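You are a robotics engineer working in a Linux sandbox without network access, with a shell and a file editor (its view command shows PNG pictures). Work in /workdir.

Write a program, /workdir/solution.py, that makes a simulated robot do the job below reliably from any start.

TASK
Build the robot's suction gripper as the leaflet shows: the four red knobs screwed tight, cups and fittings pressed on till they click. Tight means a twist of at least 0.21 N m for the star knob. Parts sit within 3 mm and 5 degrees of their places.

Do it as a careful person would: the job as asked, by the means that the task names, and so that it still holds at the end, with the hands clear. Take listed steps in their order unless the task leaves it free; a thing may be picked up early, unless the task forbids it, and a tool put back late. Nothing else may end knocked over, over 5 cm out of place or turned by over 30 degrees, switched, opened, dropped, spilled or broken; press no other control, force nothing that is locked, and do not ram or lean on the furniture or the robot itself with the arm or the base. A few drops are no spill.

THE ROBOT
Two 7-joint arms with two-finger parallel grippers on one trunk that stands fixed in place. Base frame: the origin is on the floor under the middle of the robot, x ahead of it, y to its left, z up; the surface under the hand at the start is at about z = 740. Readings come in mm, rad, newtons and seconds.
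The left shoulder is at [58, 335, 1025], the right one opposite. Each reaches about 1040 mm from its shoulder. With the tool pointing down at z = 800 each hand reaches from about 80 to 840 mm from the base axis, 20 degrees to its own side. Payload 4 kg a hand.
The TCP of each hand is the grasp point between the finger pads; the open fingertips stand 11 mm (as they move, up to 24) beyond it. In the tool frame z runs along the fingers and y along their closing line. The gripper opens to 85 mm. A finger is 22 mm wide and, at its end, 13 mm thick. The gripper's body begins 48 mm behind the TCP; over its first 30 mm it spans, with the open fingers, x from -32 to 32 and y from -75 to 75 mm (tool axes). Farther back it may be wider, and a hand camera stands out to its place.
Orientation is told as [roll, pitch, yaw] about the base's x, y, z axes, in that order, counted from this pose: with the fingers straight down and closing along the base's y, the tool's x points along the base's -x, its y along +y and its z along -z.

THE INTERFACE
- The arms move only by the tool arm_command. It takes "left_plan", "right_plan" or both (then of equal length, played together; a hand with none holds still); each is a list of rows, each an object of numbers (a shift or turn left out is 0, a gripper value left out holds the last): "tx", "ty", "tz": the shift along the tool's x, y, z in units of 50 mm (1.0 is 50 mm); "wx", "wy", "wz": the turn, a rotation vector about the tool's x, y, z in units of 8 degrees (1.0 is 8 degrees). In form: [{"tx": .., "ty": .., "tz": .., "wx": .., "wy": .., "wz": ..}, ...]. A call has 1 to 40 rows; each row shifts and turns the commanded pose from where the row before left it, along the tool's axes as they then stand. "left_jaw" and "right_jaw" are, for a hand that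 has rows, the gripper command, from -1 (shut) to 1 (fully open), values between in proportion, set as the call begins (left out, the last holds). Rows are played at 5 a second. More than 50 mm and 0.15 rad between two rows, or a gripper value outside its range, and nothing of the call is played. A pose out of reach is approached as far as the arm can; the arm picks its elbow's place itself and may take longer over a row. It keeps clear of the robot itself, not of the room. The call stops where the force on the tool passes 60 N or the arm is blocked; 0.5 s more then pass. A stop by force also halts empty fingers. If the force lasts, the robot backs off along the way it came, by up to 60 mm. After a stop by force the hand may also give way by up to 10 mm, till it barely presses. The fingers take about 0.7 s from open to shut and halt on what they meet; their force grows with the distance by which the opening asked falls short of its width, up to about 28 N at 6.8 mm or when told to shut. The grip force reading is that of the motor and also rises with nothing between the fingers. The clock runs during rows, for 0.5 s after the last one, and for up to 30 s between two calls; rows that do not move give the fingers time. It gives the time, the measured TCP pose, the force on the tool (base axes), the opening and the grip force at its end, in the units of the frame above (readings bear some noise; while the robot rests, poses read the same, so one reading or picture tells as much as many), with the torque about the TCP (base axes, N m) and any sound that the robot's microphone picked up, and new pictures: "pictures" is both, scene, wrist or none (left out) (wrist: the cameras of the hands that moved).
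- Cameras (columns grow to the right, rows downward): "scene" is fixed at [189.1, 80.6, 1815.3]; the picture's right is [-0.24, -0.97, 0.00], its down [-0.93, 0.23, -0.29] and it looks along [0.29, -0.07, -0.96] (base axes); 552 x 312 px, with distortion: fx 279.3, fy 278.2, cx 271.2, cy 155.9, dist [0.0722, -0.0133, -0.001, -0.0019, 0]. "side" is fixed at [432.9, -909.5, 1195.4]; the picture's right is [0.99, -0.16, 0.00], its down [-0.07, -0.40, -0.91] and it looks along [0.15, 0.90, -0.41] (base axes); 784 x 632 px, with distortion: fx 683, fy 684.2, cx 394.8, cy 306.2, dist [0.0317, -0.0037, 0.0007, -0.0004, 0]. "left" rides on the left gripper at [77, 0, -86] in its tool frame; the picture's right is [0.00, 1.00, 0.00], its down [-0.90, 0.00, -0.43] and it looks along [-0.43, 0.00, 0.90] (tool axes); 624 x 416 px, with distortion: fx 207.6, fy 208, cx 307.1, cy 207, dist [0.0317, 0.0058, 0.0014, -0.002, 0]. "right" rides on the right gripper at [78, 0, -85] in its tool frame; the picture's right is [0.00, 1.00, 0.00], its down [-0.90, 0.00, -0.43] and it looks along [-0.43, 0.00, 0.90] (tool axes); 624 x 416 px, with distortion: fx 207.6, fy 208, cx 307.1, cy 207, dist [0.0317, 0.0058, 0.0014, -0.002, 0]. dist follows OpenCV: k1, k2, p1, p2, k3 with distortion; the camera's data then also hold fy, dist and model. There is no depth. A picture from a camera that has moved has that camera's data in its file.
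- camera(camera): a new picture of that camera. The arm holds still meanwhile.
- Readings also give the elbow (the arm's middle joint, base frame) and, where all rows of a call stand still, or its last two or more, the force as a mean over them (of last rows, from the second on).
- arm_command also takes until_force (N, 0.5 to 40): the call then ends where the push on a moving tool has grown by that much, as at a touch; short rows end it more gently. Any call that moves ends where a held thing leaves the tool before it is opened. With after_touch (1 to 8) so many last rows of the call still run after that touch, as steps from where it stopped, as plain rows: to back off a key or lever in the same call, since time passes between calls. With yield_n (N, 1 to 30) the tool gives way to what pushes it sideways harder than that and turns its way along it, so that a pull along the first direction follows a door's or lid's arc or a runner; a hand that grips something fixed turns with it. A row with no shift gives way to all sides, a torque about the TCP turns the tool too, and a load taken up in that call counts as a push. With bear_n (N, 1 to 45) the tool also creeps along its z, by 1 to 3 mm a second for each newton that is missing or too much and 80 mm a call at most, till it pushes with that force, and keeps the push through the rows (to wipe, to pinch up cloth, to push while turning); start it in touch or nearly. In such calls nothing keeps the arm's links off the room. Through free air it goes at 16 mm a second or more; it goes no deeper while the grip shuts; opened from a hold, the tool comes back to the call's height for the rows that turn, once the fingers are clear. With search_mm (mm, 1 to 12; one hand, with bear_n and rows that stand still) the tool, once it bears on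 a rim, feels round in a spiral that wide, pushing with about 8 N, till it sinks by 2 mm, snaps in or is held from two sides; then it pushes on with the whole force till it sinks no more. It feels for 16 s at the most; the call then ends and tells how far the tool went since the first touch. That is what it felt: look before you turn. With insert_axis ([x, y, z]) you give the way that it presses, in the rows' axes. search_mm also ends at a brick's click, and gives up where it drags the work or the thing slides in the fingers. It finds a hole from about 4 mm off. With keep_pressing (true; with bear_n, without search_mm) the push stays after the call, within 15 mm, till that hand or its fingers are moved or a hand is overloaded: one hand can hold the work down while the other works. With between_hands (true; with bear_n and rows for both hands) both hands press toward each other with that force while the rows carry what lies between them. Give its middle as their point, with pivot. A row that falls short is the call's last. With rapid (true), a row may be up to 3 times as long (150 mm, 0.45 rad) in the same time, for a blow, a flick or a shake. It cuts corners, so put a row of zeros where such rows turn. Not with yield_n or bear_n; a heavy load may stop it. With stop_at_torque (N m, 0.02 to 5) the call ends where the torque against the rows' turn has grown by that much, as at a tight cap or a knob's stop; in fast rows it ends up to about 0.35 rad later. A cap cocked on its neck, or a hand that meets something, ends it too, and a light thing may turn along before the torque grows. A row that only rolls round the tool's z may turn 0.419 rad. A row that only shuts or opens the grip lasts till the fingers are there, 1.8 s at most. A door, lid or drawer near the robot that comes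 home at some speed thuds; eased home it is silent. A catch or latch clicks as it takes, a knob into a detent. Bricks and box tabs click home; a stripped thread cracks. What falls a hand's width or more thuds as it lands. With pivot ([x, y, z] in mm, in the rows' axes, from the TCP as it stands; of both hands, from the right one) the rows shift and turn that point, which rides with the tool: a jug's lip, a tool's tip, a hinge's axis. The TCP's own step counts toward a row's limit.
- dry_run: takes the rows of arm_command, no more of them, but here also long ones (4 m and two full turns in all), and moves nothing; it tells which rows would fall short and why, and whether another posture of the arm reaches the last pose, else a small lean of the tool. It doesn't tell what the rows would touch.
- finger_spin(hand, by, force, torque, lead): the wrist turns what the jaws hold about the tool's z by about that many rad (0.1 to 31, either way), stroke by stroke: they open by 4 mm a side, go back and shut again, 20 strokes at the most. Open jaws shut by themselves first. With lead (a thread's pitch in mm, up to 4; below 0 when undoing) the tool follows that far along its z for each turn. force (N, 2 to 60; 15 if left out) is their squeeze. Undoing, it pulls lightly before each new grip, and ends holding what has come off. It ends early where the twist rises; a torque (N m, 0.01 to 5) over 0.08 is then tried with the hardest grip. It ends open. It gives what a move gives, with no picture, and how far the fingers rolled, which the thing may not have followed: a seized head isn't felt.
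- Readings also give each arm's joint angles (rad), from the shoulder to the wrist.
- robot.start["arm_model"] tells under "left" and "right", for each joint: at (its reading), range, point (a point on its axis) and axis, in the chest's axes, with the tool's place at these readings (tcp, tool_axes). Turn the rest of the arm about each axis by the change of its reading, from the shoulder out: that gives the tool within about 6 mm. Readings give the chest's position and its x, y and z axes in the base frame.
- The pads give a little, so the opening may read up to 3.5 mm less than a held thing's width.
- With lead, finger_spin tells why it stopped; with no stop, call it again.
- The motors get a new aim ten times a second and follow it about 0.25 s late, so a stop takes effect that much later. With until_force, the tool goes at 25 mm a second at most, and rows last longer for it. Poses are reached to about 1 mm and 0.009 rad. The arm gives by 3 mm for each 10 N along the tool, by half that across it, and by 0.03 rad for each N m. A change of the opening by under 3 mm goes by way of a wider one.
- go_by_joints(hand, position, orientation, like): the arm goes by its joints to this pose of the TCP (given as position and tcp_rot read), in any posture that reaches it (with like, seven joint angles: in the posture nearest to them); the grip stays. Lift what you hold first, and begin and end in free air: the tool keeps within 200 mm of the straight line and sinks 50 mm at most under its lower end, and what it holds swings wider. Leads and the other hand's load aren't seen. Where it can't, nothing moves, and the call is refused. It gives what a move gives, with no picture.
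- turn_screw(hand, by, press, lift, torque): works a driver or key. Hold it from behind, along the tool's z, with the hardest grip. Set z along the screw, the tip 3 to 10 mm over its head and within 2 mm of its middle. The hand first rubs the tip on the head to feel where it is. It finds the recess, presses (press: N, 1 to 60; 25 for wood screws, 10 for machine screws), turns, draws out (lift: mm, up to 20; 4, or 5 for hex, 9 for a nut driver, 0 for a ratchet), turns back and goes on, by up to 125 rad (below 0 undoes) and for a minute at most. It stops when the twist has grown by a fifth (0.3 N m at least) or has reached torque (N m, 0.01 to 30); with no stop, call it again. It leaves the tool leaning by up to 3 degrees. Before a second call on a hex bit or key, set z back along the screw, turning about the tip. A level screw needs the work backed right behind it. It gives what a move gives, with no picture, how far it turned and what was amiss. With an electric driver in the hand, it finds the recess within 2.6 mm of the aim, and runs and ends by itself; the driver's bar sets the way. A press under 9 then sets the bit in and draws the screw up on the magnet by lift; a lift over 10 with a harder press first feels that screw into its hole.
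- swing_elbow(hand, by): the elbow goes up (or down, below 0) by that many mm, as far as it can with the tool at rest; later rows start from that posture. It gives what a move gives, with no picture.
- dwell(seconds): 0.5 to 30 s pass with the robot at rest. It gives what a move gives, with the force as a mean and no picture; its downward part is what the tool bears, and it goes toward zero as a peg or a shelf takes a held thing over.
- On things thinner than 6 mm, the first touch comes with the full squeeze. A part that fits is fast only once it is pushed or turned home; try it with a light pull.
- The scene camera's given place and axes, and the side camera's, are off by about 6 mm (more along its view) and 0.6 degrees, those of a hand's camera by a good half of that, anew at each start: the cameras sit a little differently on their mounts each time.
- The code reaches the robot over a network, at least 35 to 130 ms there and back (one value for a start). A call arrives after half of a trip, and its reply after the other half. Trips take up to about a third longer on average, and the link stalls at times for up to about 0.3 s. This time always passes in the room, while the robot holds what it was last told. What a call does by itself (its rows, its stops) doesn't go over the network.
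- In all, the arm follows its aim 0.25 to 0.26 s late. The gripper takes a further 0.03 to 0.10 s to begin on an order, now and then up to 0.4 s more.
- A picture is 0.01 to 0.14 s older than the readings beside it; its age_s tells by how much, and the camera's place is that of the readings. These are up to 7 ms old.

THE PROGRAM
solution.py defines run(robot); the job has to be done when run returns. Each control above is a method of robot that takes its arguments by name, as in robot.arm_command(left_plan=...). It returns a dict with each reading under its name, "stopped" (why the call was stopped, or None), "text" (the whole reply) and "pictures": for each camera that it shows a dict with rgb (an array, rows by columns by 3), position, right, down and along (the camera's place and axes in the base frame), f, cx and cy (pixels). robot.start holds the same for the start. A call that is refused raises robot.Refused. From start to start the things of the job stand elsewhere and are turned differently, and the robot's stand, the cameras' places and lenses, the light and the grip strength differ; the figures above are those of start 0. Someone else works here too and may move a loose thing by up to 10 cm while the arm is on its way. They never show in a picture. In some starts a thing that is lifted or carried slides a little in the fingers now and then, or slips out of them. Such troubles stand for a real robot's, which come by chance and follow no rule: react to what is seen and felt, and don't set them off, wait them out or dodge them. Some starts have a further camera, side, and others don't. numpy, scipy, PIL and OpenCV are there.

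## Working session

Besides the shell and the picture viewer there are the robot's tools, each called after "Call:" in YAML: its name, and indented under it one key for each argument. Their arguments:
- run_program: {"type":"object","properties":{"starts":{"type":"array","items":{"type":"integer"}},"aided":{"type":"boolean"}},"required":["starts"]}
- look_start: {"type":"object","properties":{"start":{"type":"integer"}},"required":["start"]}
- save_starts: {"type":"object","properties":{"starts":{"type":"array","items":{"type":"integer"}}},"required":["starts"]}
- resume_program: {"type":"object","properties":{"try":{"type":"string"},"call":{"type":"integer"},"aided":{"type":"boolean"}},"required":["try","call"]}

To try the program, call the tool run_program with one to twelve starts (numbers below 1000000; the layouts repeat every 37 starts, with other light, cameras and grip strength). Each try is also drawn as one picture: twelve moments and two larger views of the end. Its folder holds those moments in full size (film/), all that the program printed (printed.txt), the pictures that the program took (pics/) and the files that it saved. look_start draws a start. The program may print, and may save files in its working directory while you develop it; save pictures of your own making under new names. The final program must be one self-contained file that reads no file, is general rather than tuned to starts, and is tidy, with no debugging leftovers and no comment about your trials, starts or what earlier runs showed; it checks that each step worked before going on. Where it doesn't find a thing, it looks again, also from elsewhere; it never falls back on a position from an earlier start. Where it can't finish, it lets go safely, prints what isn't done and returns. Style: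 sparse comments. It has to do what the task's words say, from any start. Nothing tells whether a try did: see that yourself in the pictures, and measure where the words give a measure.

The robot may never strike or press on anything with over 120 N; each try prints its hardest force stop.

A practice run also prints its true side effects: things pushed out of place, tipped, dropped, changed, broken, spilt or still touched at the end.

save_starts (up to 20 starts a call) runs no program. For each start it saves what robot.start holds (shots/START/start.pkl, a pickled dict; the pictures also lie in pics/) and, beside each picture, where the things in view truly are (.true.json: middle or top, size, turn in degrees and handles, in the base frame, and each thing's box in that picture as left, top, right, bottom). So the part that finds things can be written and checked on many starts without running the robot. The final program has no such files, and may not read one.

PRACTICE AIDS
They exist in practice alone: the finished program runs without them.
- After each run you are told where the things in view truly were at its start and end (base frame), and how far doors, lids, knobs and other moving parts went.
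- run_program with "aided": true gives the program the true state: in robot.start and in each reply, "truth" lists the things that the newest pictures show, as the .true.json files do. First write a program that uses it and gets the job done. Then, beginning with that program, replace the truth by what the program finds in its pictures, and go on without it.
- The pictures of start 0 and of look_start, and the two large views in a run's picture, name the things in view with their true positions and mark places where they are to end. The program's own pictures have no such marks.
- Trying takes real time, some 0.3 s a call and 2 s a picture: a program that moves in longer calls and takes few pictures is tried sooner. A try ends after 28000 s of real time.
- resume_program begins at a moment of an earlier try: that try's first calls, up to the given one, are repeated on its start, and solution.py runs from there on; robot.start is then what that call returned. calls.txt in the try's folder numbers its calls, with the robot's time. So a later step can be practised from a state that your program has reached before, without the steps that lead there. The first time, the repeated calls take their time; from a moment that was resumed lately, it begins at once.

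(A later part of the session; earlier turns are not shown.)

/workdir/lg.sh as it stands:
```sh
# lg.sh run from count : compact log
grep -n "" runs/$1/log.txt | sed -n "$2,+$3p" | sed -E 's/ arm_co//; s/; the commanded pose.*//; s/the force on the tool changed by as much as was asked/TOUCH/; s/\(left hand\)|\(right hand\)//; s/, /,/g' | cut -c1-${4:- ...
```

Call:
run_program:
  starts: [24,20]
  aided: true

```text
start 24: the program ran to its end; ended at 154 s after 101 calls; force stops 0; side effects: none; picture: runs/018_start24/film.png
truly, at the start (base frame, mm): gripper boom middle [538.0, 432.0, 755.0], turned 84.0 degrees; gripper boom middle [324.0, 349.0, 755.0], turned -56.0 degrees; gripper boom middle [342.0, 233.0, 755.0], turned 37.0 degrees; gripper boom middle [596.0, 304.0, 755.0], turned 26.0 degrees; star knob middle [271.0, 157.0, 750.0], turned -127.0 degrees; bellows cup middle [451.0, -62.0, 755.0], turned -13.0 degrees; star knob middle [625.0, -8.0, 750.0], turned -170.0 degrees; bellows cup middle [533.0, -143.0, 755.0], turned 91.0 degrees; star knob middle [498.0, 276.0, 750.0], turned 104.0 degrees; bellows cup middle [585.0, -289.0, 755.0], turned -97.0 degrees; star knob middle [319.0, 499.0, 750.0], turned -13.0 degrees; bellows cup middle [277.0, -124.0, 755.0], turned 26.0 degrees; vacuum filter middle [533.0, 83.0, 761.0], turned 49.0 degrees; vacuum ejector middle [391.0, -156.0, 760.0], turned 1.0 degrees; exhaust silencer middle [365.0, -287.0, 759.0], turned -104.0 degrees; panel sensor middle [431.0, -203.0, 763.0], turned 172.0 degrees
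truly, at the end (base frame, mm): gripper boom middle [538.0, 432.0, 755.0], turned 84.0 degrees; gripper boom middle [324.0, 349.0, 755.0], turned -56.0 degrees; gripper boom middle [489.0, 179.0, 815.0], turned 45.0 degrees; gripper boom middle [596.0, 304.0, 755.0], turned 26.0 degrees; star knob middle [271.0, 157.0, 750.0], turned -127.0 degrees; bellows cup middle [451.0, -62.0, 755.0], turned -13.0 degrees; star knob middle [625.0, -8.0, 750.0], turned -170.0 degrees; bellows cup middle [533.0, -143.0, 755.0], turned 91.0 degrees; star knob middle [498.0, 276.0, 750.0], turned 104.0 degrees; bellows cup middle [585.0, -289.0, 755.0], turned -97.0 degrees; star knob middle [319.0, 499.0, 750.0], turned -13.0 degrees; bellows cup middle [277.0, -124.0, 755.0], turned 26.0 degrees; vacuum filter middle [533.0, 83.0, 761.0], turned 49.0 degrees; vacuum ejector middle [391.0, -156.0, 760.0], turned 1.0 degrees; exhaust silencer middle [365.0, -287.0, 759.0], turned -104.0 degrees; panel sensor middle [431.0, -203.0, 763.0], turned 172.0 degrees
the arm cannot take any of the planned grips; trying again.
the arm cannot take any of the planned grips; trying again.
the arm cannot take any of the planned grips; trying again.
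the arm cannot take any of the planned grips; trying again.
the arm cannot take any of the planned grips; trying again.
the arm cannot take any of the planned grips; trying again.
the arm cannot take any of the planned grips; trying again.
the arm cannot take any of the planned grips; trying again.
the arm cannot take any of the planned grips; trying again.
the arm cannot take any of the planned grips; trying again.
the arm cannot take any of the planned grips; trying again.
the arm cannot take any of the planned grips; trying again.
the arm cannot take any of the planned grips; trying again.
the arm cannot take any of the planned grips; trying again.
Stopping: a boom could not be fitted.
Not fitted: boom, boom, boom, knob, knob, knob, knob, cup, cup, cup, cup, filter, ejector, silencer, sensor.
real 192 sim 154 cpu 34

start 20: the program ran to its end; ended at 1779 s after 912 calls; force stops 0; side effects: none; picture: runs/018_start20/film.png
truly, at the start (base frame, mm): gripper boom middle [426.0, 162.0, 755.0], turned -97.0 degrees; gripper boom middle [517.0, 221.0, 755.0], turned -51.0 degrees; gripper boom middle [713.0, 209.0, 755.0], turned 119.0 degrees; gripper boom middle [594.0, 386.0, 755.0], turned -164.0 degrees; star knob middle [489.0, 135.0, 750.0], turned -21.0 degrees; bellows cup middle [530.0, -397.0, 755.0], turned -77.0 degrees; star knob middle [621.0, 295.0, 750.0], turned 66.0 degrees; bellows cup middle [545.0, -510.0, 755.0], turned 90.0 degrees; star knob middle [627.0, 222.0, 750.0], turned 106.0 degrees; bellows cup middle [357.0, 45.0, 755.0], turned -161.0 degrees; star knob middle [664.0, -109.0, 750.0], turned 124.0 degrees; bellows cup middle [683.0, -213.0, 755.0], turned 125.0 degrees; vacuum filter middle [492.0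, -253.0, 761.0], turned -138.0 degrees; vacuum ejector middle [453.0, -159.0, 760.0], turned -96.0 degrees; exhaust silencer middle [384.0, -112.0, 759.0], turned 174.0 degrees; panel sensor middle [581.0, -282.0, 763.0], turned 179.0 degrees
truly, at the end (base frame, mm): gripper boom middle [589.0, -79.0, 815.0], turned -45.0 degrees; gripper boom middle [589.0, 79.0, 815.0], turned 45.0 degrees; gripper boom middle [431.0, 79.0, 815.0], turned 135.0 degrees; gripper boom middle [431.0, -79.0, 815.0], turned -135.0 degrees; star knob middle [563.0, 53.0, 826.0], turned 102.0 degrees; bellows cup middle [404.0, 107.0, 836.0], turned -18.0 degrees; star knob middle [457.0, -53.0, 826.0], turned 24.0 degrees; bellows cup middle [404.0, -107.0, 836.0], turned 149.0 degrees; star knob middle [563.0, -53.0, 826.0], turned -5.0 degrees; bellows cup middle [616.0, 107.0, 836.0], turned 168.0 degrees; star knob middle [457.0, 53.0, 826.0], turned -162.0 degrees; bellows cup middle [617.0, -106.0, 836.0], turned 140.0 degrees; vacuum filter middle [570.0, 0.0, 821.0], turned -93.0 degrees; vacuum ejector middle [510.0, 0.0, 821.0], turned -90.0 degrees; exhaust silencer middle [510.0, -18.0, 851.0], turned 173.0 degrees; panel sensor middle [450.0, 0.0, 824.0], turned -150.0 degrees
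the knob slid in the fingers; trying again.
the knob slid in the fingers; trying again.
the knob slid in the fingers; trying again.
the knob slid in the fingers; trying again.
the knob slid in the fingers; trying again.
the knob slid in the fingers; trying again.
the knob slid in the fingers; trying again.
the knob slid in the fingers; trying again.
the knob was not gripped; trying again.
the knob slid in the fingers; trying again.
the knob was not gripped; trying again.
the knob was not gripped; trying again.
the knob slid in the fingers; trying again.
the knob was not gripped; trying again.
the knob was not gripped; trying again.
the knob was not gripped; trying again.
the knob was not gripped; trying again.
the knob is not where it was; trying again.
the cup slid in the fingers; trying again.
The gripper is built.
real 2109 sim 1779 cpu 101
```

```bash
cd /workdir; grep -A3 "|" runs/018_start24/log.txt | grep -v "every row" | grep "|" | cut -c1-330 | sort | uniq -c | sort -rn | head -4; tail -60 runs/018_start24/log.txt | grep -v "^ \|^#" | tail -1 | cut -c1-200; grep "^#" runs/018_start24/log.txt | head -12 | cut -c1-150; echo; grep "^#" runs/018_start20/log.txt | grep -E "slid [a-z]* [0-9]|in-hand [a-z]|touch|press|refit" | sed 's/#### //; s/  */ /g' | cut -c1-110 | awk '{printf "%s%s", $0, (/in-hand|slid/ ? " | " : "\n")}'
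```

```text
      5     | left hand would fall short: row 9, 10 (row 9: joint 1 at its end (1 is at the shoulder); short by 29.0 mm and 0.105 rad; another posture of the arm reaches the last pose)
      5     | left hand would fall short: row 16, 17 (row 16: joint 1 at its end (1 is at the shoulder); short by 26.0 mm and 0.017 rad; another posture of the arm reaches the last pose)
      5     | left hand would fall short: row 15, 16 (row 15: joint 1 at its end (1 is at the shoulder); short by 24.0 mm and 0.017 rad; another posture of the arm reaches the last pose)
      5     | left hand would fall short: row 13, 14 (row 13: joint 1 at its end (1 is at the shoulder); short by 31.0 mm and 0.122 rad; another posture of the arm reaches the last pose)
154.0 arm_co l n12 {} p[322.8, 561.1, 1057.7] r[0.002, 0.003, 2.731] F[-0.4, -0.6, -0.1] Tz-0.05 w36.1 j[1.3, -0.7, 1.3, 1.7, 0.7, 1.6, 0.3] v19
#### 94 step boom boom [-67.09 133.61   9.4 ] blocked 0
#### 116 pick boom left cost 4.5 lean 11 [0. 0. 0.]
#### 125 in-hand boom match 0.88 [-0.18  0.    0.04] miss [ 0.57 -0.58 -2.01]
#### 130 slid boom 4549 0.0 [ 5.1  5.1 12.4 12.8 20.1 20.2]
#### 130 truth-in-hand (tool axes) [-0.37 -0.07  0.32]
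#### 136 touch [-0.15  0.29  0.38] [ 0.2 -0.7  1.8]
#### 140 step boom boom [187.42 204.54   9.4 ] blocked 0
#### 140 PRINT the arm cannot take any of the planned grips; trying again.
#### 140 step boom boom [-85.88 248.56   9.4 ] blocked 0
#### 140 PRINT the arm cannot take any of the planned grips; trying again.
#### 140 step boom boom [128.83 332.31   9.4 ] blocked 0
#### 140 PRINT the arm cannot take any of the planned grips; trying again.

127 in-hand silencer match 0.74 [-0.27 0. -0. ] miss [ 0.66 -0.28 -3.03] | 131 slid silencer 1357 0.0 [ 5.5 5.5 10.7 12. 17.8 20.1] | 156 in-hand boom match 0.89 [ 0.7 -0. -0. ] miss [ 1.04 1.89 -2.53] | 163 slid boom 4871 0.0 [14. 14. 16.7 18. 21.1 23.1] | 169 touch [ 0.43 -0.08 0.18] [-1.5 0. 4.2]
186 in-hand boom match 0.90 [ 0.75 -0. -0. ] miss [ 2.1 0.17 -2.53] | 192 slid boom 4905 0.5 [18.4 18.3 20.8 19.2 23.6 20.8] | 198 touch [ 0.31 -0.26 -0.03] [-1.5 1. 3.5]
213 in-hand boom match 0.94 [-0.42 -0. 0. ] miss [-0.17 2.51 -3.08] | 220 slid boom 6186 0.0 [11. 11. 15.8 13.7 23.4 19.3] | 224 touch [ 1.31 -0.43 24.12] [0.9 0.3 0.2]
235 touch [0.01 1.47 0.22] [-0.1 -0.7 -1.8]
249 in-hand boom match 0.94 [0.25 0. 0. ] miss [-0.67 0.05 -0.12] | 256 slid boom 5927 0.0 [11.8 11.8 15.9 15.5 23.6 22. ] | 263 touch [ 0.17 0.11 -0.23] [-1.4 0.4 1. ]
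280 in-hand knob match 0.74 [0.37 0. 0. ] miss [-0.09 0.66 -0.37] | 290 slid knob 1269 -0.5 [ 7.9 7.8 8.8 11.7 13.3 16.5] | 295 touch [ 0.3 0.06 -0.1 ] [ 2.2 -1.4 -3.4]
432 in-hand knob match 0.96 [1.05 0. 0. ] miss [ 1.71 -1.91 1.83] | 440 slid knob 1374 -8.5 [6.7 5.8 6.3 6.7 6.5 6.5] | 440 refit [ 1.15 -0. -0.06] [ 0. -2.78 -0. ]
445 slid knob 1388 -11.5 [ 7.5 7.2 7.9 9.3 9.7 12.3] | 471 in-hand knob match 0.96 [ 0.23 0. -0. ] miss [ 1.84 -2.89 -3.46] | 478 slid knob 1355 -3.5 [6. 5.9 6.1 6.6 6. 7.1] | 478 refit [ 2.77 -0. -1.03] [-0. -8.59 0. ]
483 slid knob 1382 -9.0 [5.4 4. 5.1 5.6 4.9 5.6] | 483 refit [0.15 0. 0.01] [ 0. -0.51 0. ]
516 in-hand knob match 0.97 [ 0.86 -0. 0. ] miss [ 2.03 -2.05 0.73] | 523 slid knob 1291 -6.5 [5.4 4.6 5. 5.9 4.6 5.9] | 523 refit [ 3.31 0. -1.78] [ 0. -8.35 -0. ]
528 slid knob 1324 -9.0 [5.1 4.4 5. 5.4 5.5 5.9] | 528 refit [-0.05 -0. 0.37] [-0. 0.13 0. ]
564 in-hand knob match 0.98 [ 0.31 -0. 0. ] miss [ 3.11 -1.13 0.73] | 571 slid knob 1396 -8.0 [5.9 4.6 5.7 5.2 5.1 5.8] | 571 refit [0.84 0. 1.01] [ 0. -2.12 -0. ]
576 slid knob 1378 -0.5 [ 7.1 7. 7.9 9.1 9.4 12. ] | 601 in-hand knob match 0.97 [ 0.56 0. -0. ] miss [ 2.8 -4.14 2.35] | 609 slid knob 1297 -3.5 [5.8 5.3 5.4 6.2 5.7 6.5] | 609 refit [ 2.89 -0. -0.99] [ 0. -6.79 0. ]
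612 slid knob 1312 -8.5 [5. 4.1 4.8 5.1 4.7 5.2] | 612 refit [-0.56 0. 0.18] [-0. 1.36 0. ]
640 in-hand knob match 0.98 [-0.17 0. -0. ] miss [ 3.32 -2.06 1.65] | 646 slid knob 1293 -6.5 [6.5 6. 6.5 6.7 6. 6.8] | 646 refit [ 3.05 -0. -0.76] [-0. -7.4 -0. ]
651 slid knob 1305 -8.5 [4.8 4.2 4.8 5.1 5. 5.5] | 651 refit [0.6 0. 0.06] [ 0. -1.49 -0. ]
690 in-hand knob match 0.97 [0.05 0. 0. ] miss [ 1.67 -2.88 -0.57] | 698 slid knob 1420 -9.0 [7.6 6.7 7.3 7.2 7.1 7.7] | 698 refit [ 0.43 -0. 1.17] [ 0. -1.14 -0. ]
704 slid knob 1402 0.0 [ 8.3 8.3 9.4 9.7 12. 13.5] | 730 in-hand knob match 0.95 [ 0.06 -0. 0. ] miss [ 0.03 -3.52 1.85] | 738 slid knob 1260 -5.5 [6.5 6.4 6.7 6.7 6.4 7.5] | 738 refit [ 3.94 -0. -0.29] [-0. -9.57 -0. ]
742 slid knob 1272 -9.0 [5.1 3.9 5.1 5.2 4.9 5.4] | 742 refit [-0.1 -0. -0.02] [-0. 0.25 -0. ]
806 in-hand knob match 0.96 [1. 0. 0.] miss [ 3.02 -1.76 0.83] | 814 slid knob 1409 -7.5 [6.6 5.8 6.2 6.6 6.3 6.7] | 814 refit [0.81 0. 0.03] [-0. -2.03 -0. ]
820 slid knob 1419 -11.5 [ 7.8 7.2 8.4 9.4 9.6 12. ] | 846 in-hand knob match 0.97 [-0.22 0. 0. ] miss [ 2.73 -7.24 -1.66] | 852 slid knob 1312 -3.5 [5.3 5.2 5.3 6. 5.4 6.9] | 857 touch [ 0.09 0.14 -0.01] [ 0.2 -0.5 0.9]
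1041 in-hand knob match 0.96 [ 1.06 -0. -0.01] miss [ 3.01 -5.35 -0.02] | 1050 slid knob 1416 -8.0 [7.1 6.3 6.9 7. 6.6 7.4] | 1050 refit [0.26 0. 1.24] [-0. -0.67 -0. ]
1055 slid knob 1410 0.0 [ 4.4 4.4 7.9 9.5 10.9 13.1] | 1073 in-hand knob match 0.97 [-0.05 0. 0. ] miss [ 5.59 -0.66 0.12] | 1080 slid knob 1436 0.5 [5.7 5.7 6. 6. 7. 7.2] | 1085 touch [-0.07 0.34 0.11] [-0.5 0.6 0.2]
1349 in-hand knob match 0.94 [-0.88 0. 0.16] miss [ 1.15 -2.37 0.36] | 1359 slid knob 1172 -2.5 [8.6 8.1 8.2 9. 8.7 9.6] | 1359 refit [-4.06 0. -1.78] [0. 9.81 0. ]
1388 in-hand knob match 0.95 [ 0.27 -0. -0. ] miss [ 2.36 -3.87 -0.38] | 1395 slid knob 1313 0.5 [5.5 5.4 6.7 5.8 6.5 7.3] | 1400 touch [0.3 0.57 0.01] [0.2 0.9 0.2]
1531 in-hand cup match 0.97 [-0.14 -0. 0. ] miss [ 0.4 0.35 -0.46] | 1538 slid cup 2983 -1.5 [7.1 6.6 6.6 8. 7.4 8.7] | 1538 refit [ 0.83 0. -0.38] [ 0. -2.61 -0. ]
1542 slid cup 3011 0.5 [3.2 2.9 6.6 4.6 8. 8.1] | 1559 in-hand cup match 0.98 [ 0.61 -0. 0. ] miss [ 0.62 0.06 -0.56] | 1564 slid cup 2978 -0.5 [ 4.5 4.3 6.1 7.8 8.8 10.3] | 1569 touch [ 0.34 -0.18 0.8 ] [0.8 2. 4.4]
1575 press [ 0.54 0.42 -0.1 ] ['heard: snap']
1596 in-hand cup match 0.97 [-0.06 0. 0. ] miss [-4.61 2.11 -2.26] | 1601 slid cup 3306 0.0 [ 6.5 6.5 8.5 9.9 9.3 12.4] | 1606 touch [ 0.28 -0.08 0.1 ] [ 0.7 -1.2 0.5]
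1620 in-hand cup match 0.98 [-0.19 -0. 0. ] miss [-2.6 2.75 1.15] | 1628 slid cup 3067 -0.5 [6.1 6. 6.4 8.2 6.6 9.6] | 1633 touch [0.22 0.15 5.39] [ 2. 2.5 -1.6]
1636 press [ 0.12 1.05 -0.11] ['heard: snap']
1652 in-hand cup match 0.98 [-0.09 -0. -0. ] miss [-1.01 0.98 -0.36] | 1658 slid cup 3194 -1.5 [6.7 6.1 6.2 8.3 6.6 9.3] | 1663 touch [-0.76 -0.87 0. ] [-0.9 0.3 0.2]
1676 in-hand filter match 0.80 [ 0.19 -0. 0. ] miss [-0.06 0.85 1.51] | 1682 slid filter 3118 0.0 [ 7.6 7.6 13. 12.5 18.9 17.8] | 1688 touch [-0.47 -0.83 -0. ] [-2.3 -2.9 -0.1]
1704 in-hand ejector match 0.90 [0.02 0. 0. ] miss [ 0.25 -0.73 0.2 ] | 1709 slid ejector 4604 0.0 [ 4. 4. 7.9 8.7 13.6 11.4] | 1715 touch [1.32 0.62 8.95] [ 0.1 -0.5 -0.4]
1720 press [-0.28 -1.38 0.15] ['heard: snap']
1735 in-hand silencer match 0.72 [-0.09 0. -0. ] miss [-0.43 -1.9 -1.13] | 1741 slid silencer 1169 0.0 [ 5.1 5.1 12.6 14.1 19.5 20.3] | 1746 touch [0.2 0.36 1.2 ] [ 1. -0.3 0. ]
1760 in-hand sensor match 0.95 [ 0.53 -0. 0. ] miss [-0.81 -0.8 1.52] | 1766 slid sensor 1511 0.0 [ 6.8 6.8 13.8 13.6 16.4 16.7] | 1772 touch [ 0.17 0.08 -0.1 ] [0.4 1.3 0.6]
```

```bash
cd /workdir; grep -v "pictures" runs/018_start24/log.txt | grep " l n" | head -16 | sed -E 's/ F\[.*w[0-9.]+//; s/arm_co //; s/\{[^}]*\}//; s/, /,/g'; grep "truth-in" runs/018_start20/log.txt | sed 's/.*axes) //' | tr -d '\n' | sed 's/  */ /g'; echo; sh lg.sh 018_start20 $(grep -n "#### 295 touch" runs/018_start20/log.txt | cut -d: -f1) 32 170 | sed -E 's/ j\[.*//'; grep -B6 "not gripped" runs/018_start20/log.txt | grep -E "jaw': -1|stopped" | cut -c1-170| sed -E 's/ j\[.*//'
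```

```text
8.0 l n1  p[476.2,263.1,1050.5] r[-0.002,-0.002,0.002] j[2.4,-0.8,1.4,1.5,0.8,1.7,2.2] v0
12.4 l n19  p[453.4,44.9,1041.1] r[0.002,0.002,2.4] j[3.1,-0.8,1.8,1.3,0.7,1.6,-0.5] v0
17.6 l n18  p[399.4,89.7,940.2] r[-0.002,0.0,0.094] j[2.9,-1.1,1.3,1.8,1.1,1.7,1.4] v1
21.8 l n12  p[404.3,115.1,889.0] r[0.0,-0.002,1.597] j[2.8,-0.9,1.7,1.9,1.0,1.3,0.1] v2
26.0 l n13  p[410.6,89.1,938.5] r[0.0,-0.003,-3.086] j[3.0,-0.6,2.0,1.8,0.6,1.2,-1.2] v3
30.0 l n12  p[403.8,66.5,888.9] r[-0.001,-0.002,-1.592] j[3.1,-0.7,2.0,1.8,0.7,1.1,-2.8] v4
36.0 l n21  p[322.8,562.6,1058.4] r[0.001,0.002,2.73] j[1.6,-1.1,0.9,1.7,0.9,2.1,-0.1] v5
84.0 l n13  p[490.2,161.1,1042.9] r[0.0,0.002,1.571] j[2.8,-0.9,1.4,1.4,0.9,1.8,0.4] v13
88.0 l n8  p[490.5,370.0,1044.2] r[0.0,0.007,1.571] j[2.2,-0.9,1.4,1.5,0.9,1.8,0.8] v14
91.9 l n8  p[490.9,579.8,1042.1] r[0.0,0.002,1.571] j[1.9,-1.0,1.5,1.3,1.0,1.8,1.4] v15
116.5 l n19  p[363.9,249.8,834.0] r[-0.002,-0.201,-2.496] j[2.5,-0.7,2.2,2.1,0.5,0.8,-1.3] v16
117.7 l n1  p[363.8,249.8,834.0] r[0.0,-0.201,-2.496] j[2.5,-0.7,2.2,2.1,0.5,0.8,-1.3] v16
119.9 l n1  p[362.6,248.2,818.6] r[0.0,-0.203,-2.505] j[2.6,-0.7,2.2,2.2,0.6,0.8,-1.4] v17
122.5 l n5  p[355.5,242.0,769.9] r[0.0,-0.203,-2.505] j[2.7,-0.8,2.4,2.2,0.7,0.6,-1.5] v17
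123.6 l n1  p[355.4,242.0,770.0] r[0.0,-0.201,-2.505] j[2.7,-0.8,2.4,2.2,0.7,0.6,-1.5] v17
126.2 l n2  p[355.4,242.9,790.0] r[0.0,-0.201,-2.505] j[2.6,-0.7,2.3,2.2,0.6,0.6,-1.4] v18
[-0.78 0.22 -0. ][-0.77 0.42 0.59][-1.34 -0.29 0.55][0.53 0.06 0.26][-0.3 0.09 -0.55][ 0.06 -0.66 0.2 ][-1.12 0.22 0.09][-1.16 0.26 0.15][-0.48 -0.15 0.39][-0.37 0.11 0.88][-1.4 -0.39 -0.2 ][-0.69 0.17 1.14][ 0.38 -0.18 0.09][-0.21 0.54 -0.89][-0.63 0.35 0.59][-0.51 0.08 0.56][-0.32 0.28 -0.21][-0.36 0.1 -0.29][-0. -0.09 -0.4 ][-0.34 0.28 -1.56][-0.38 -0.16 -0.12][-0.41 0.61 -0.13][-1.06 0.23 0.58][-1.36 -0.08 0.34][-0.05 0.07 0.1 ][-0.8 0.17 -0.16][-0.07 0.08 -1.39][-0.45 0.2 0.41][1. 0.03 0.01][-0.5 0.28 -0.49][-0.67 -0.17 -0. ][-0.2 0.53 0.31][ 0.06 -0.13 -0.3 ][-0.3 0.19 0.02][ 0.38 -0.01 0.08][ 0.88 0.04 -0.5 ][ 1.16 -0.08 0.3 ][ 1.6 -0.17 0.29][-0.49 -0.54 0.1 ][ 0.43 -0.31 0.4 ]
201:#### 295 touch [ 0.3   0.06 -0.1 ] [ 2.2 -1.4 -3.4]
202:301.4 l n30 {} p[562.6,52.8,852.9] r[-0.005,-0.003,0.257] F[0.3,-3.2,-2.8] Tz0.01 w28.1
203:302.2 l n1 {} p[562.6,52.8,852.9] r[-0.003,-0.002,0.257] F[0.4,-3.8,-5.0] Tz0.02 w28.1
204:303.4 l n4 {'until_force': 3.5} p[562.7,52.9,853.0] r[-0.002,-0.001,0.258] F[-1.1,-1.3,-0.9] Tz-0.07 w28.1
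205:    | stopped in row 3 : TOUCH
206:304.2 l n1 {} p[562.7,52.9,853.0] r[-0.002,-0.001,0.26] F[0.2,-3.8,-1.6] Tz-0.05 w28.1
207:305.1 l n1 {'left_jaw': -0.08} p[562.8,54.1,853.1] r[-0.002,-0.001,0.26] F[0.0,-0.1,0.2] Tz0.02 w38.8
208:309.8 l n14 {'left_jaw': -0.08} p[562.2,53.8,853.0] r[0.011,-0.002,-1.826] F[0.1,-0.5,0.8] Tz0.01 w38.8
209:315.0 l n14 {'stop_at_torque': 0.2,'left_jaw': -1.0} p[562.5,52.8,852.6] r[-0.006,-0.004,0.257] F[0.0,-4.1,0.1] Tz-0.01 w28.1
210:319.7 l n14 {'left_jaw': -0.08} p[563.4,53.4,852.3] r[0.012,-0.002,-1.827] F[0.2,0.8,0.8] Tz0.01 w38.8
211:324.6 l n14 {'stop_at_torque': 0.2,'left_jaw': -1.0} p[563.0,53.1,851.8] r[-0.005,-0.009,0.264] F[-0.4,-1.5,0.4] Tz-0.01 w28.3
212:329.3 l n14 {'left_jaw': -0.08} p[562.9,53.2,851.8] r[0.009,0.0,-1.834] F[0.3,-0.3,0.2] Tz0.0 w39.0
213:334.2 l n14 {'stop_at_torque': 0.2,'left_jaw': -1.0} p[562.8,52.7,851.1] r[-0.005,0.0,0.259] F[-1.3,-3.1,0.3] Tz-0.01 w28.2
214:338.8 l n14 {'left_jaw': -0.08} p[563.5,53.6,851.6] r[0.003,0.0,-1.826] F[0.3,0.1,-0.2] Tz-0.02 w38.5
215:343.6 l n14 {'stop_at_torque': 0.2,'left_jaw': -1.0} p[562.7,52.9,850.7] r[-0.002,-0.002,0.256] F[-5.0,-2.5,-0.1] Tz-0.01 w27.9
216:349.1 l n14 {'left_jaw': -0.08} p[563.2,52.8,850.1] r[0.005,-0.002,-1.827] F[-0.4,0.1,-0.3] Tz0.03 w38.6
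217:353.7 l n14 {'stop_at_torque': 0.2,'left_jaw': -1.0} p[562.7,53.0,848.8] r[-0.005,0.0,0.255] F[-0.3,-3.0,-0.1] Tz0.0 w28.0
218:358.4 l n14 {'left_jaw': -0.08} p[563.7,52.9,849.6] r[0.01,0.002,-1.826] F[-0.7,-0.9,0.8] Tz-0.02 w38.8
219:363.0 l n14 {'stop_at_torque': 0.2,'left_jaw': -1.0} p[562.7,53.0,848.2] r[-0.005,-0.002,0.257] F[-1.1,-3.3,0.6] Tz0.05 w28.1
220:367.6 l n14 {'left_jaw': -0.08} p[564.4,53.7,848.9] r[0.012,-0.002,-1.831] F[0.9,-0.4,0.9] Tz0.0 w39.0
221:372.2 l n14 {'stop_at_torque': 0.2,'left_jaw': -1.0} p[562.5,53.0,847.9] r[-0.005,-0.009,0.258] F[-2.6,-3.1,-0.6] Tz0.05 w27.7
222:410.0 finger l n0 {'hand': 'left','by': 12,'force': 20,'torque': 0.29,'lead': 1} p[562.6,53.3,848.1] r[0.0,0.005,2.547] F[0.7,0.5,0.0] Tz0.01 w41.4
223:    | fingers rolled: 4.957
224:    | strokes: 4
225:    | stopped: the twist at the wrist rose to the torque asked for
226:410.7 l n1 {'left_jaw': -0.04} p[562.5,53.3,848.0] r[0.0,0.004,2.547] F[-0.1,-0.4,-0.2] Tz-0.01 w41.4
227:412.5 l n3 {'until_force': 8} p[562.6,53.2,877.9] r[0.0,0.005,2.547] F[-0.2,0.0,0.3] Tz0.01 w41.4
228:413.3 l n1 {} p[562.8,53.2,903.2] r[0.0,0.005,2.545] F[0.6,-0.5,-0.3] Tz0.03 w41.4
229:#### 413 step knob knob [ 153.98 -109.44   10.  ] blocked 0
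230:    | every row is in reach
231:418.1 l n15 {} p[321.2,558.9,1058.7] r[-0.002,-0.001,2.704] F[-0.3,0.2,-0.4] Tz0.04 w41.4
232:    | every row is in reach
233:423.7 r n23 {} p[664.3,-109.3,838.9] r[0.002,0.002,-3.073] F[-0.4,-0.2,0.0] Tz-0.04 w26.8
776.2 arm_co l n1 {'left_jaw': -1.0} p[671.3, 171.4, 771.2] r[-0.002, 0.002, -2.894] F[0.2, -0.6, -0.8] Tz0.0 w0.0
988.0 arm_co l n1 {'left_jaw': -1.0} p[613.5, 216.2, 772.6] r[0.0, -0.002, 2.541] F[-0.6, -0.1, -0.3] Tz-0.01 w0.0
1012.0 arm_co l n1 {'left_jaw': -1.0} p[515.1, 268.2, 772.5] r[-0.003, 0.0, 2.405] F[0.2, -0.7, 0.1] Tz0.01 w0.1
1209.7 arm_co l n1 {'left_jaw': -1.0} p[432.2, 393.0, 772.9] r[0.002, -0.005, 3.044] F[0.0, 0.4, -0.5] Tz0.03 w0.0
1235.3 arm_co l n1 {'left_jaw': -1.0} p[334.2, 444.4, 772.4] r[0.0, 0.0, -2.827] F[0.1, -0.3, 0.0] Tz0.0 w0.2
1258.3 arm_co l n1 {'left_jaw': -1.0} p[232.9, 509.5, 773.8] r[0.004, -0.176, -2.388] F[1.1, -0.4, -0.8] Tz-0.01 w0.0
1281.9 arm_co l n1 {'left_jaw': -1.0} p[126.8, 570.3, 773.7] r[0.0, -0.175, -2.123] F[-0.7, 0.4, -1.1] Tz0.0 w0.0
```

```bash
cd /workdir; ls; wc -l src/*; cat mk.sh; cat src/a_geo.py src/b_parts.py
```

```text
__pycache__
base.py
c1.py
c2.py
c3.py
cal0.pkl
cal0.py
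f1.py
f2.py
f3.py
g1.py
g2.py
g3.py
h1.py
hubs.pkl
hubs_true.pkl
lay.py
lg.sh
lib.py
m1.py
m2.py
m3.py
mk.sh
mont.py
o1.txt
o2.txt
p1.py
pics
q1.py
q2.py
runs
shots
solution.py
src
start0
sv.py
tl.py
v
   84 src/a_geo.py
  162 src/b_parts.py
  159 src/c_cam.py
  349 src/d_see.py
   66 src/dev.py
  148 src/e_arm.py
  328 src/f_plan.py
  476 src/g_job.py
   28 src/t_survey.py
 1800 total
cd /workdir/src; cat a_geo.py b_parts.py c_cam.py d_see.py e_arm.py f_plan.py g_job.py dev.py "$@" > ../solution.py; python -m pyflakes ../solution.py 2>/dev/null; python -m py_compile ../solution.py
"""Builds the suction gripper: booms, knobs, cups, filter, ejector, silencer, sensor."""
import itertools
from collections import namedtuple

import cv2
import numpy as np
from scipy.ndimage import map_coordinates
from scipy.optimize import least_squares, minimize
from scipy.spatial.transform import Rotation

TABLE = 740.0
UP = np.array([0.0, 0.0, 1.0])
TOOL_DOWN = np.diag([-1.0, 1.0, -1.0])


class Trouble(Exception):
    """A step did not work."""


# ---------------------------------------------------------------- geometry

def turn(vector):
    return Rotation.from_rotvec(vector).as_matrix()


def turn_z(angle):
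    return turn(UP * angle)


def turn_vector(matrix):
    return Rotation.from_matrix(matrix).as_rotvec()


def frame(position=(0, 0, 0), axes=np.eye(3)):
    pose = np.eye(4)
    pose[:3, :3], pose[:3, 3] = axes, position
    return pose


def shifted(pose, shift):
    return frame(pose[:3, 3] + shift, pose[:3, :3])


def at_height(pose, z):
    return frame((*pose[:2, 3], z), pose[:3, :3])


def inverse(pose):
    return frame(-pose[:3, :3].T @ pose[:3, 3], pose[:3, :3].T)


def apply(pose, points):
    return np.asarray(points, float) @ pose[:3, :3].T + pose[:3, 3]


def heading(angle):
    return np.array([np.cos(angle), np.sin(angle), 0.0])


def bearing(vector):
    return np.arctan2(vector[..., 1], vector[..., 0])


def wrap(angle):
    return (angle + np.pi) % (2 * np.pi) - np.pi


def length(vector):
    return np.linalg.norm(vector, axis=-1)


def tool_axes(yaw, lean=(0, 0, 0)):
    return turn(lean) @ turn_z(yaw) @ TOOL_DOWN


def yaw_of(axes):
    return np.arctan2(-axes[..., 1, 0] - axes[..., 0, 1], axes[..., 1, 1] - axes[..., 0, 0])


def yaw_and_lean(axes):
    lean = np.cross(-UP, axes[:, 2])
    return yaw_of(axes), lean * np.arccos(np.clip(-axes[2, 2], -1, 1)) / (length(lean) + 1e-12)


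# ---------------------------------------------------------------- shapes

class Solid:
    """An upright prism with rounded corners, between heights low and high of its frame."""

    def __init__(self, colour, low, high, half_x, half_y=None, corner=0.0, x=0.0, y=0.0, yaw=0.0, taper=1.0):
        if half_y is None:
            half_y = corner = half_x
        self.colour, self.corner = colour, corner * max(taper, 1)
        self.pose = frame((x, y, (low + high) / 2), turn_z(yaw))
        self.half = np.array([half_x * max(taper, 1), half_y * max(taper, 1), (high - low) / 2])
        angles = (np.arange(20) + 0.5) * np.pi / 10 if corner else (np.arange(4) + 0.5) * np.pi / 2
        ring = np.stack([np.cos(angles), np.sin(angles), 0 * angles], 1)
        ring = ring * corner + np.sign(ring) * [half_x - corner, half_y - corner, 0]
        self.corners = apply(self.pose, np.vstack([ring - UP * self.half[2], ring * taper + UP * self.half[2]]))

    def distance(self, points, place):
        pose = place @ self.pose
        q = abs((points - pose[:3, 3]) @ pose[:3, :3]) - self.half + [self.corner, self.corner, 0]
        x, y, z = q[..., 0], q[..., 1], q[..., 2]
        flat = np.hypot(np.maximum(x, 0), np.maximum(y, 0)) + np.minimum(np.maximum(x, y), 0) - self.corner
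        return np.hypot(np.maximum(flat, 0), np.maximum(z, 0)) + np.minimum(np.maximum(flat, z), 0)


SHAPES = {
    "boom": [Solid("grey", 0, 16, 55, 11), Solid("dark", 16, 16.1, 3.5, x=-37), Solid("dark", -0.1, 0, 3.5, x=-37),
             Solid("brass", 16, 21, 7.5, x=38), Solid("brass", 21, 31, 4, x=38)],
    "knob": [Solid("red", 0, 10, 7.5), Solid("red", 10, 20, 11.5)]
            + [Solid("red", 10, 20, 14, 4, 4, yaw=k * np.pi / 3) for k in range(3)],
    "cup": [Solid("blue", 0, 12, 9), Solid("blue", 12, 18, 10, taper=1.7), Solid("blue", 18, 22, 17, taper=0.8),
            Solid("blue", 22, 30, 13.6, taper=1.47)],
    "filter": [Solid("dark", 0, 14, 14), Solid("orange", 14, 35, 13), Solid("dark", 35, 42, 13.7)],
    "ejector": [Solid("dark", 0, 10, 30, 12), Solid("green", 10, 31, 30, 12), Solid("brass", 31, 41, 3, x=18)],
    "silencer": [Solid("dark", 0, 13, 9), Solid("white", 13, 38, 8)],
    "sensor": [Solid("steel", 0, 15, 10.5), Solid("steel", 15, 32, 9), Solid("yellow", 32, 47, 9)],
}

PLATE_HALF, PLATE_UNDER, PLATE_TOP = 95.0, 48.0, 60.0
TABLE_NEAR, TABLE_FAR, TABLE_SIDE = -210.0, 540.0, 650.0
DIAGONALS = np.radians([45, -45, 135, -135])
STUD_RADIUS, STUD_TOP = 75.0, 84.0

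HUB_FOOT = [Solid("dark", 0, 8, 60, 60), Solid("orange", 8, PLATE_UNDER, 42)]
HUB_TOP = ([Solid("grey", PLATE_UNDER, PLATE_TOP, PLATE_HALF, PLATE_HALF, 11),
            Solid("brass", PLATE_TOP, 71, 6, x=60), Solid("steel", PLATE_TOP, 70, 4.5, x=-60),
            Solid("brass", PLATE_TOP, 69, 5, 23, 5)]
           + [Solid("dark", PLATE_TOP, 66, 20, 18, 0, *heading(a)[:2] * 84, yaw=a) for a in DIAGONALS]
           + [Solid("steel", PLATE_TOP, STUD_TOP, 3, 3, 3, *heading(a)[:2] * STUD_RADIUS) for a in DIAGONALS])
LEAFLET_HALF = 213.0
LEAFLET_BOARD = Solid("white", -6, 315, 6, LEAFLET_HALF + 12)
LEAFLET_STAND = Solid("white", 0, 240, 45, LEAFLET_HALF + 8, x=45)
LEAFLET_FOOT = Solid("white", 0, 8, 70, LEAFLET_HALF + 8, x=70)

COUNTS = {"boom": 4, "knob": 4, "cup": 4, "filter": 1, "ejector": 1, "silencer": 1, "sensor": 1}
ROUND = ("cup", "filter", "silencer", "sensor")
KEY_COLOUR = {"knob": "red", "cup": "blue", "ejector": "green", "boom": "pale", "filter": "orange",
              "sensor": "yellow", "silencer": "white"}

# The ways a part can lie when it is not upright, as turns about its x and y in degrees.
SPILLS = {
    "boom": [(90, 0), (-90, 0), (180, -9), (0, 90), (0, -90)],
    "knob": [(180, 0), (90, 0), (65, 0)],
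    "cup": [(180, 0), (76, 0), (66, 0)],
    "filter": [(90, 0), (180, 0)],
    "ejector": [(90, 0), (-90, 0), (0, 90), (0, -90), (180, -12)],
    "silencer": [(91.5, 0), (180, 0)],
    "sensor": [(92.5, 0), (180, 0)],
}


def skin(kind):
    """Points along the edges of a part."""
    points = []
    for solid in SHAPES[kind]:
        for ring in np.split(solid.corners, 2):
            for a, b in zip(ring, np.roll(ring, 1, 0)):
                points += list(np.linspace(a, b, int(length(b - a) / 6) + 1, endpoint=False))
    return np.array(points)


SKINS = {kind: skin(kind) for kind in SHAPES}
MIDDLES = {kind: UP * SKINS[kind][:, 2].max() * (0.3 if kind == "boom" else 0.5) for kind in SHAPES}


def resting(kind, axes, x, y, level=TABLE):
    """The pose of a part with these axes whose middle is over (x, y) and which lies at this level."""
    middle = axes @ MIDDLES[kind]
    return frame((x - middle[0], y - middle[1], level - (SKINS[kind] @ axes[2]).min()), axes)


class Part:
    def __init__(self, kind, pose, sureness=0.0):
        self.kind, self.pose, self.sureness = kind, pose, sureness
        self.mounted, self.examined, self.failures = False, True, 0

    @property
    def middle(self):
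        return apply(self.pose, MIDDLES[self.kind])

    @property
    def upright(self):
        return self.pose[2, 2] > 0.97

    def bodies(self):
        return [(solid, self.pose) for solid in SHAPES[self.kind]]


def fingertip(opening):
    """How far the fingertips stand beyond the TCP."""
    return np.sqrt(57.5 ** 2 - (opening / 2 - 5.7) ** 2) - 33.1


def hand_pieces(opening):
    """One half of the hand as groups of balls (x, y, z, radius) in the tool's frame."""
    tip, y = fingertip(opening), opening / 2
    pad = [(x, y + d, tip - s, 0) for x in (-11, 11) for d in (0, 7) for s in np.arange(0, 39, 4.0)]
    pad += [(x, y + d, tip, 0) for x in (-5.5, 0, 5.5) for d in (0, 7)]
    pad += [(0, y + 3.5, tip - s, 3.5) for s in (8, 16, 24, 32)]
    back = [(k * (7 + s / 7.5), y + 10 + s * 0.49, tip - s, 0) for k in (-1, 0, 1) for s in np.linspace(6, 45, 9)]
    back += [(k * 7, y + d, tip - 49, 6.5) for k in (-1, 1) for d in (8, 17, 26)]
    link = [(k * (7.5 + 6 * f), (y + 7.5) * (1 - f) + 13.2 * f, (tip - 44.5) * (1 - f) - 77.5 * f, 6)
            for k in (-1, 1) for f in np.linspace(0, 1, 9)]
    outer = [(k * 7, 69 - 6 * f, -41 - 47 * f, 7) for k in (-1, 1) for f in np.linspace(0, 1, 6)]
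    palm = [(0, 10, -67, 19), (0, 13, -85, 29)]
    rest = [(84, 8, -99, 22), (55, 0, -115, 10), (60, 25, -152, 22)]
    rest += [(-55, y, -z, 0) for y in (0, 18) for z in (84, 103, 122)]
    rest += [(0, 0, -z, 39) for z in (112, 140, 165, 190)] + [(0, 0, -z, 48) for z in (230, 270, 310)]
    return [np.array(piece, float) for piece in (pad, back, link, outer, palm, rest)]


def hand_balls(opening):
    half = np.vstack(hand_pieces(opening))
    return np.vstack([half, half[half[:, 1] > 0] * [1, -1, 1, 1]])


def distances(points, bodies, radii=0.0, cap=20.0):
    """How far each ball is from the nearest body, up to cap."""
    points = np.asarray(points, np.float32)
    radii = np.broadcast_to(radii, len(points))
    least = np.full(len(points), cap)
    low, high = (points - (radii[:, None] + cap)).T.copy(), (points + (radii[:, None] + cap)).T.copy()
    box_low, box_high = low.min(1, initial=np.inf), high.max(1, initial=-np.inf)
    for solid, place in bodies:
        corners = apply(place, solid.corners)
        a, b = corners.min(0), corners.max(0)
        if (a < box_high).all() and (b > box_low).all():
            near = np.flatnonzero((low[2] < b[2]) & (low[1] < b[1]) & (high[1] > a[1]) & (low[0] < b[0]) & (high[0] > a[0]))
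            least[near] = np.minimum(least[near], solid.distance(points[near], place) - radii[near])
    return least


def gaps(poses, balls, bodies, cap=20.0):
    """For each pose, the least distance of the balls that ride on it from the bodies and the table."""
    poses = np.reshape(poses, (-1, 4, 4))
    points = (balls[:, :3] @ poses[:, :3, :3].transpose(0, 2, 1) + poses[:, None, :3, 3]).reshape(-1, 3)
    radii = np.tile(balls[:, 3], len(poses))
    least = np.minimum(distances(points, bodies, radii, cap), points[:, 2] - radii - TABLE)
    return least.reshape(len(poses), len(balls)).min(1)


def part_balls(kind, pose=np.eye(4)):
    return np.pad(apply(pose, SKINS[kind]), ((0, 0), (0, 1)))
```

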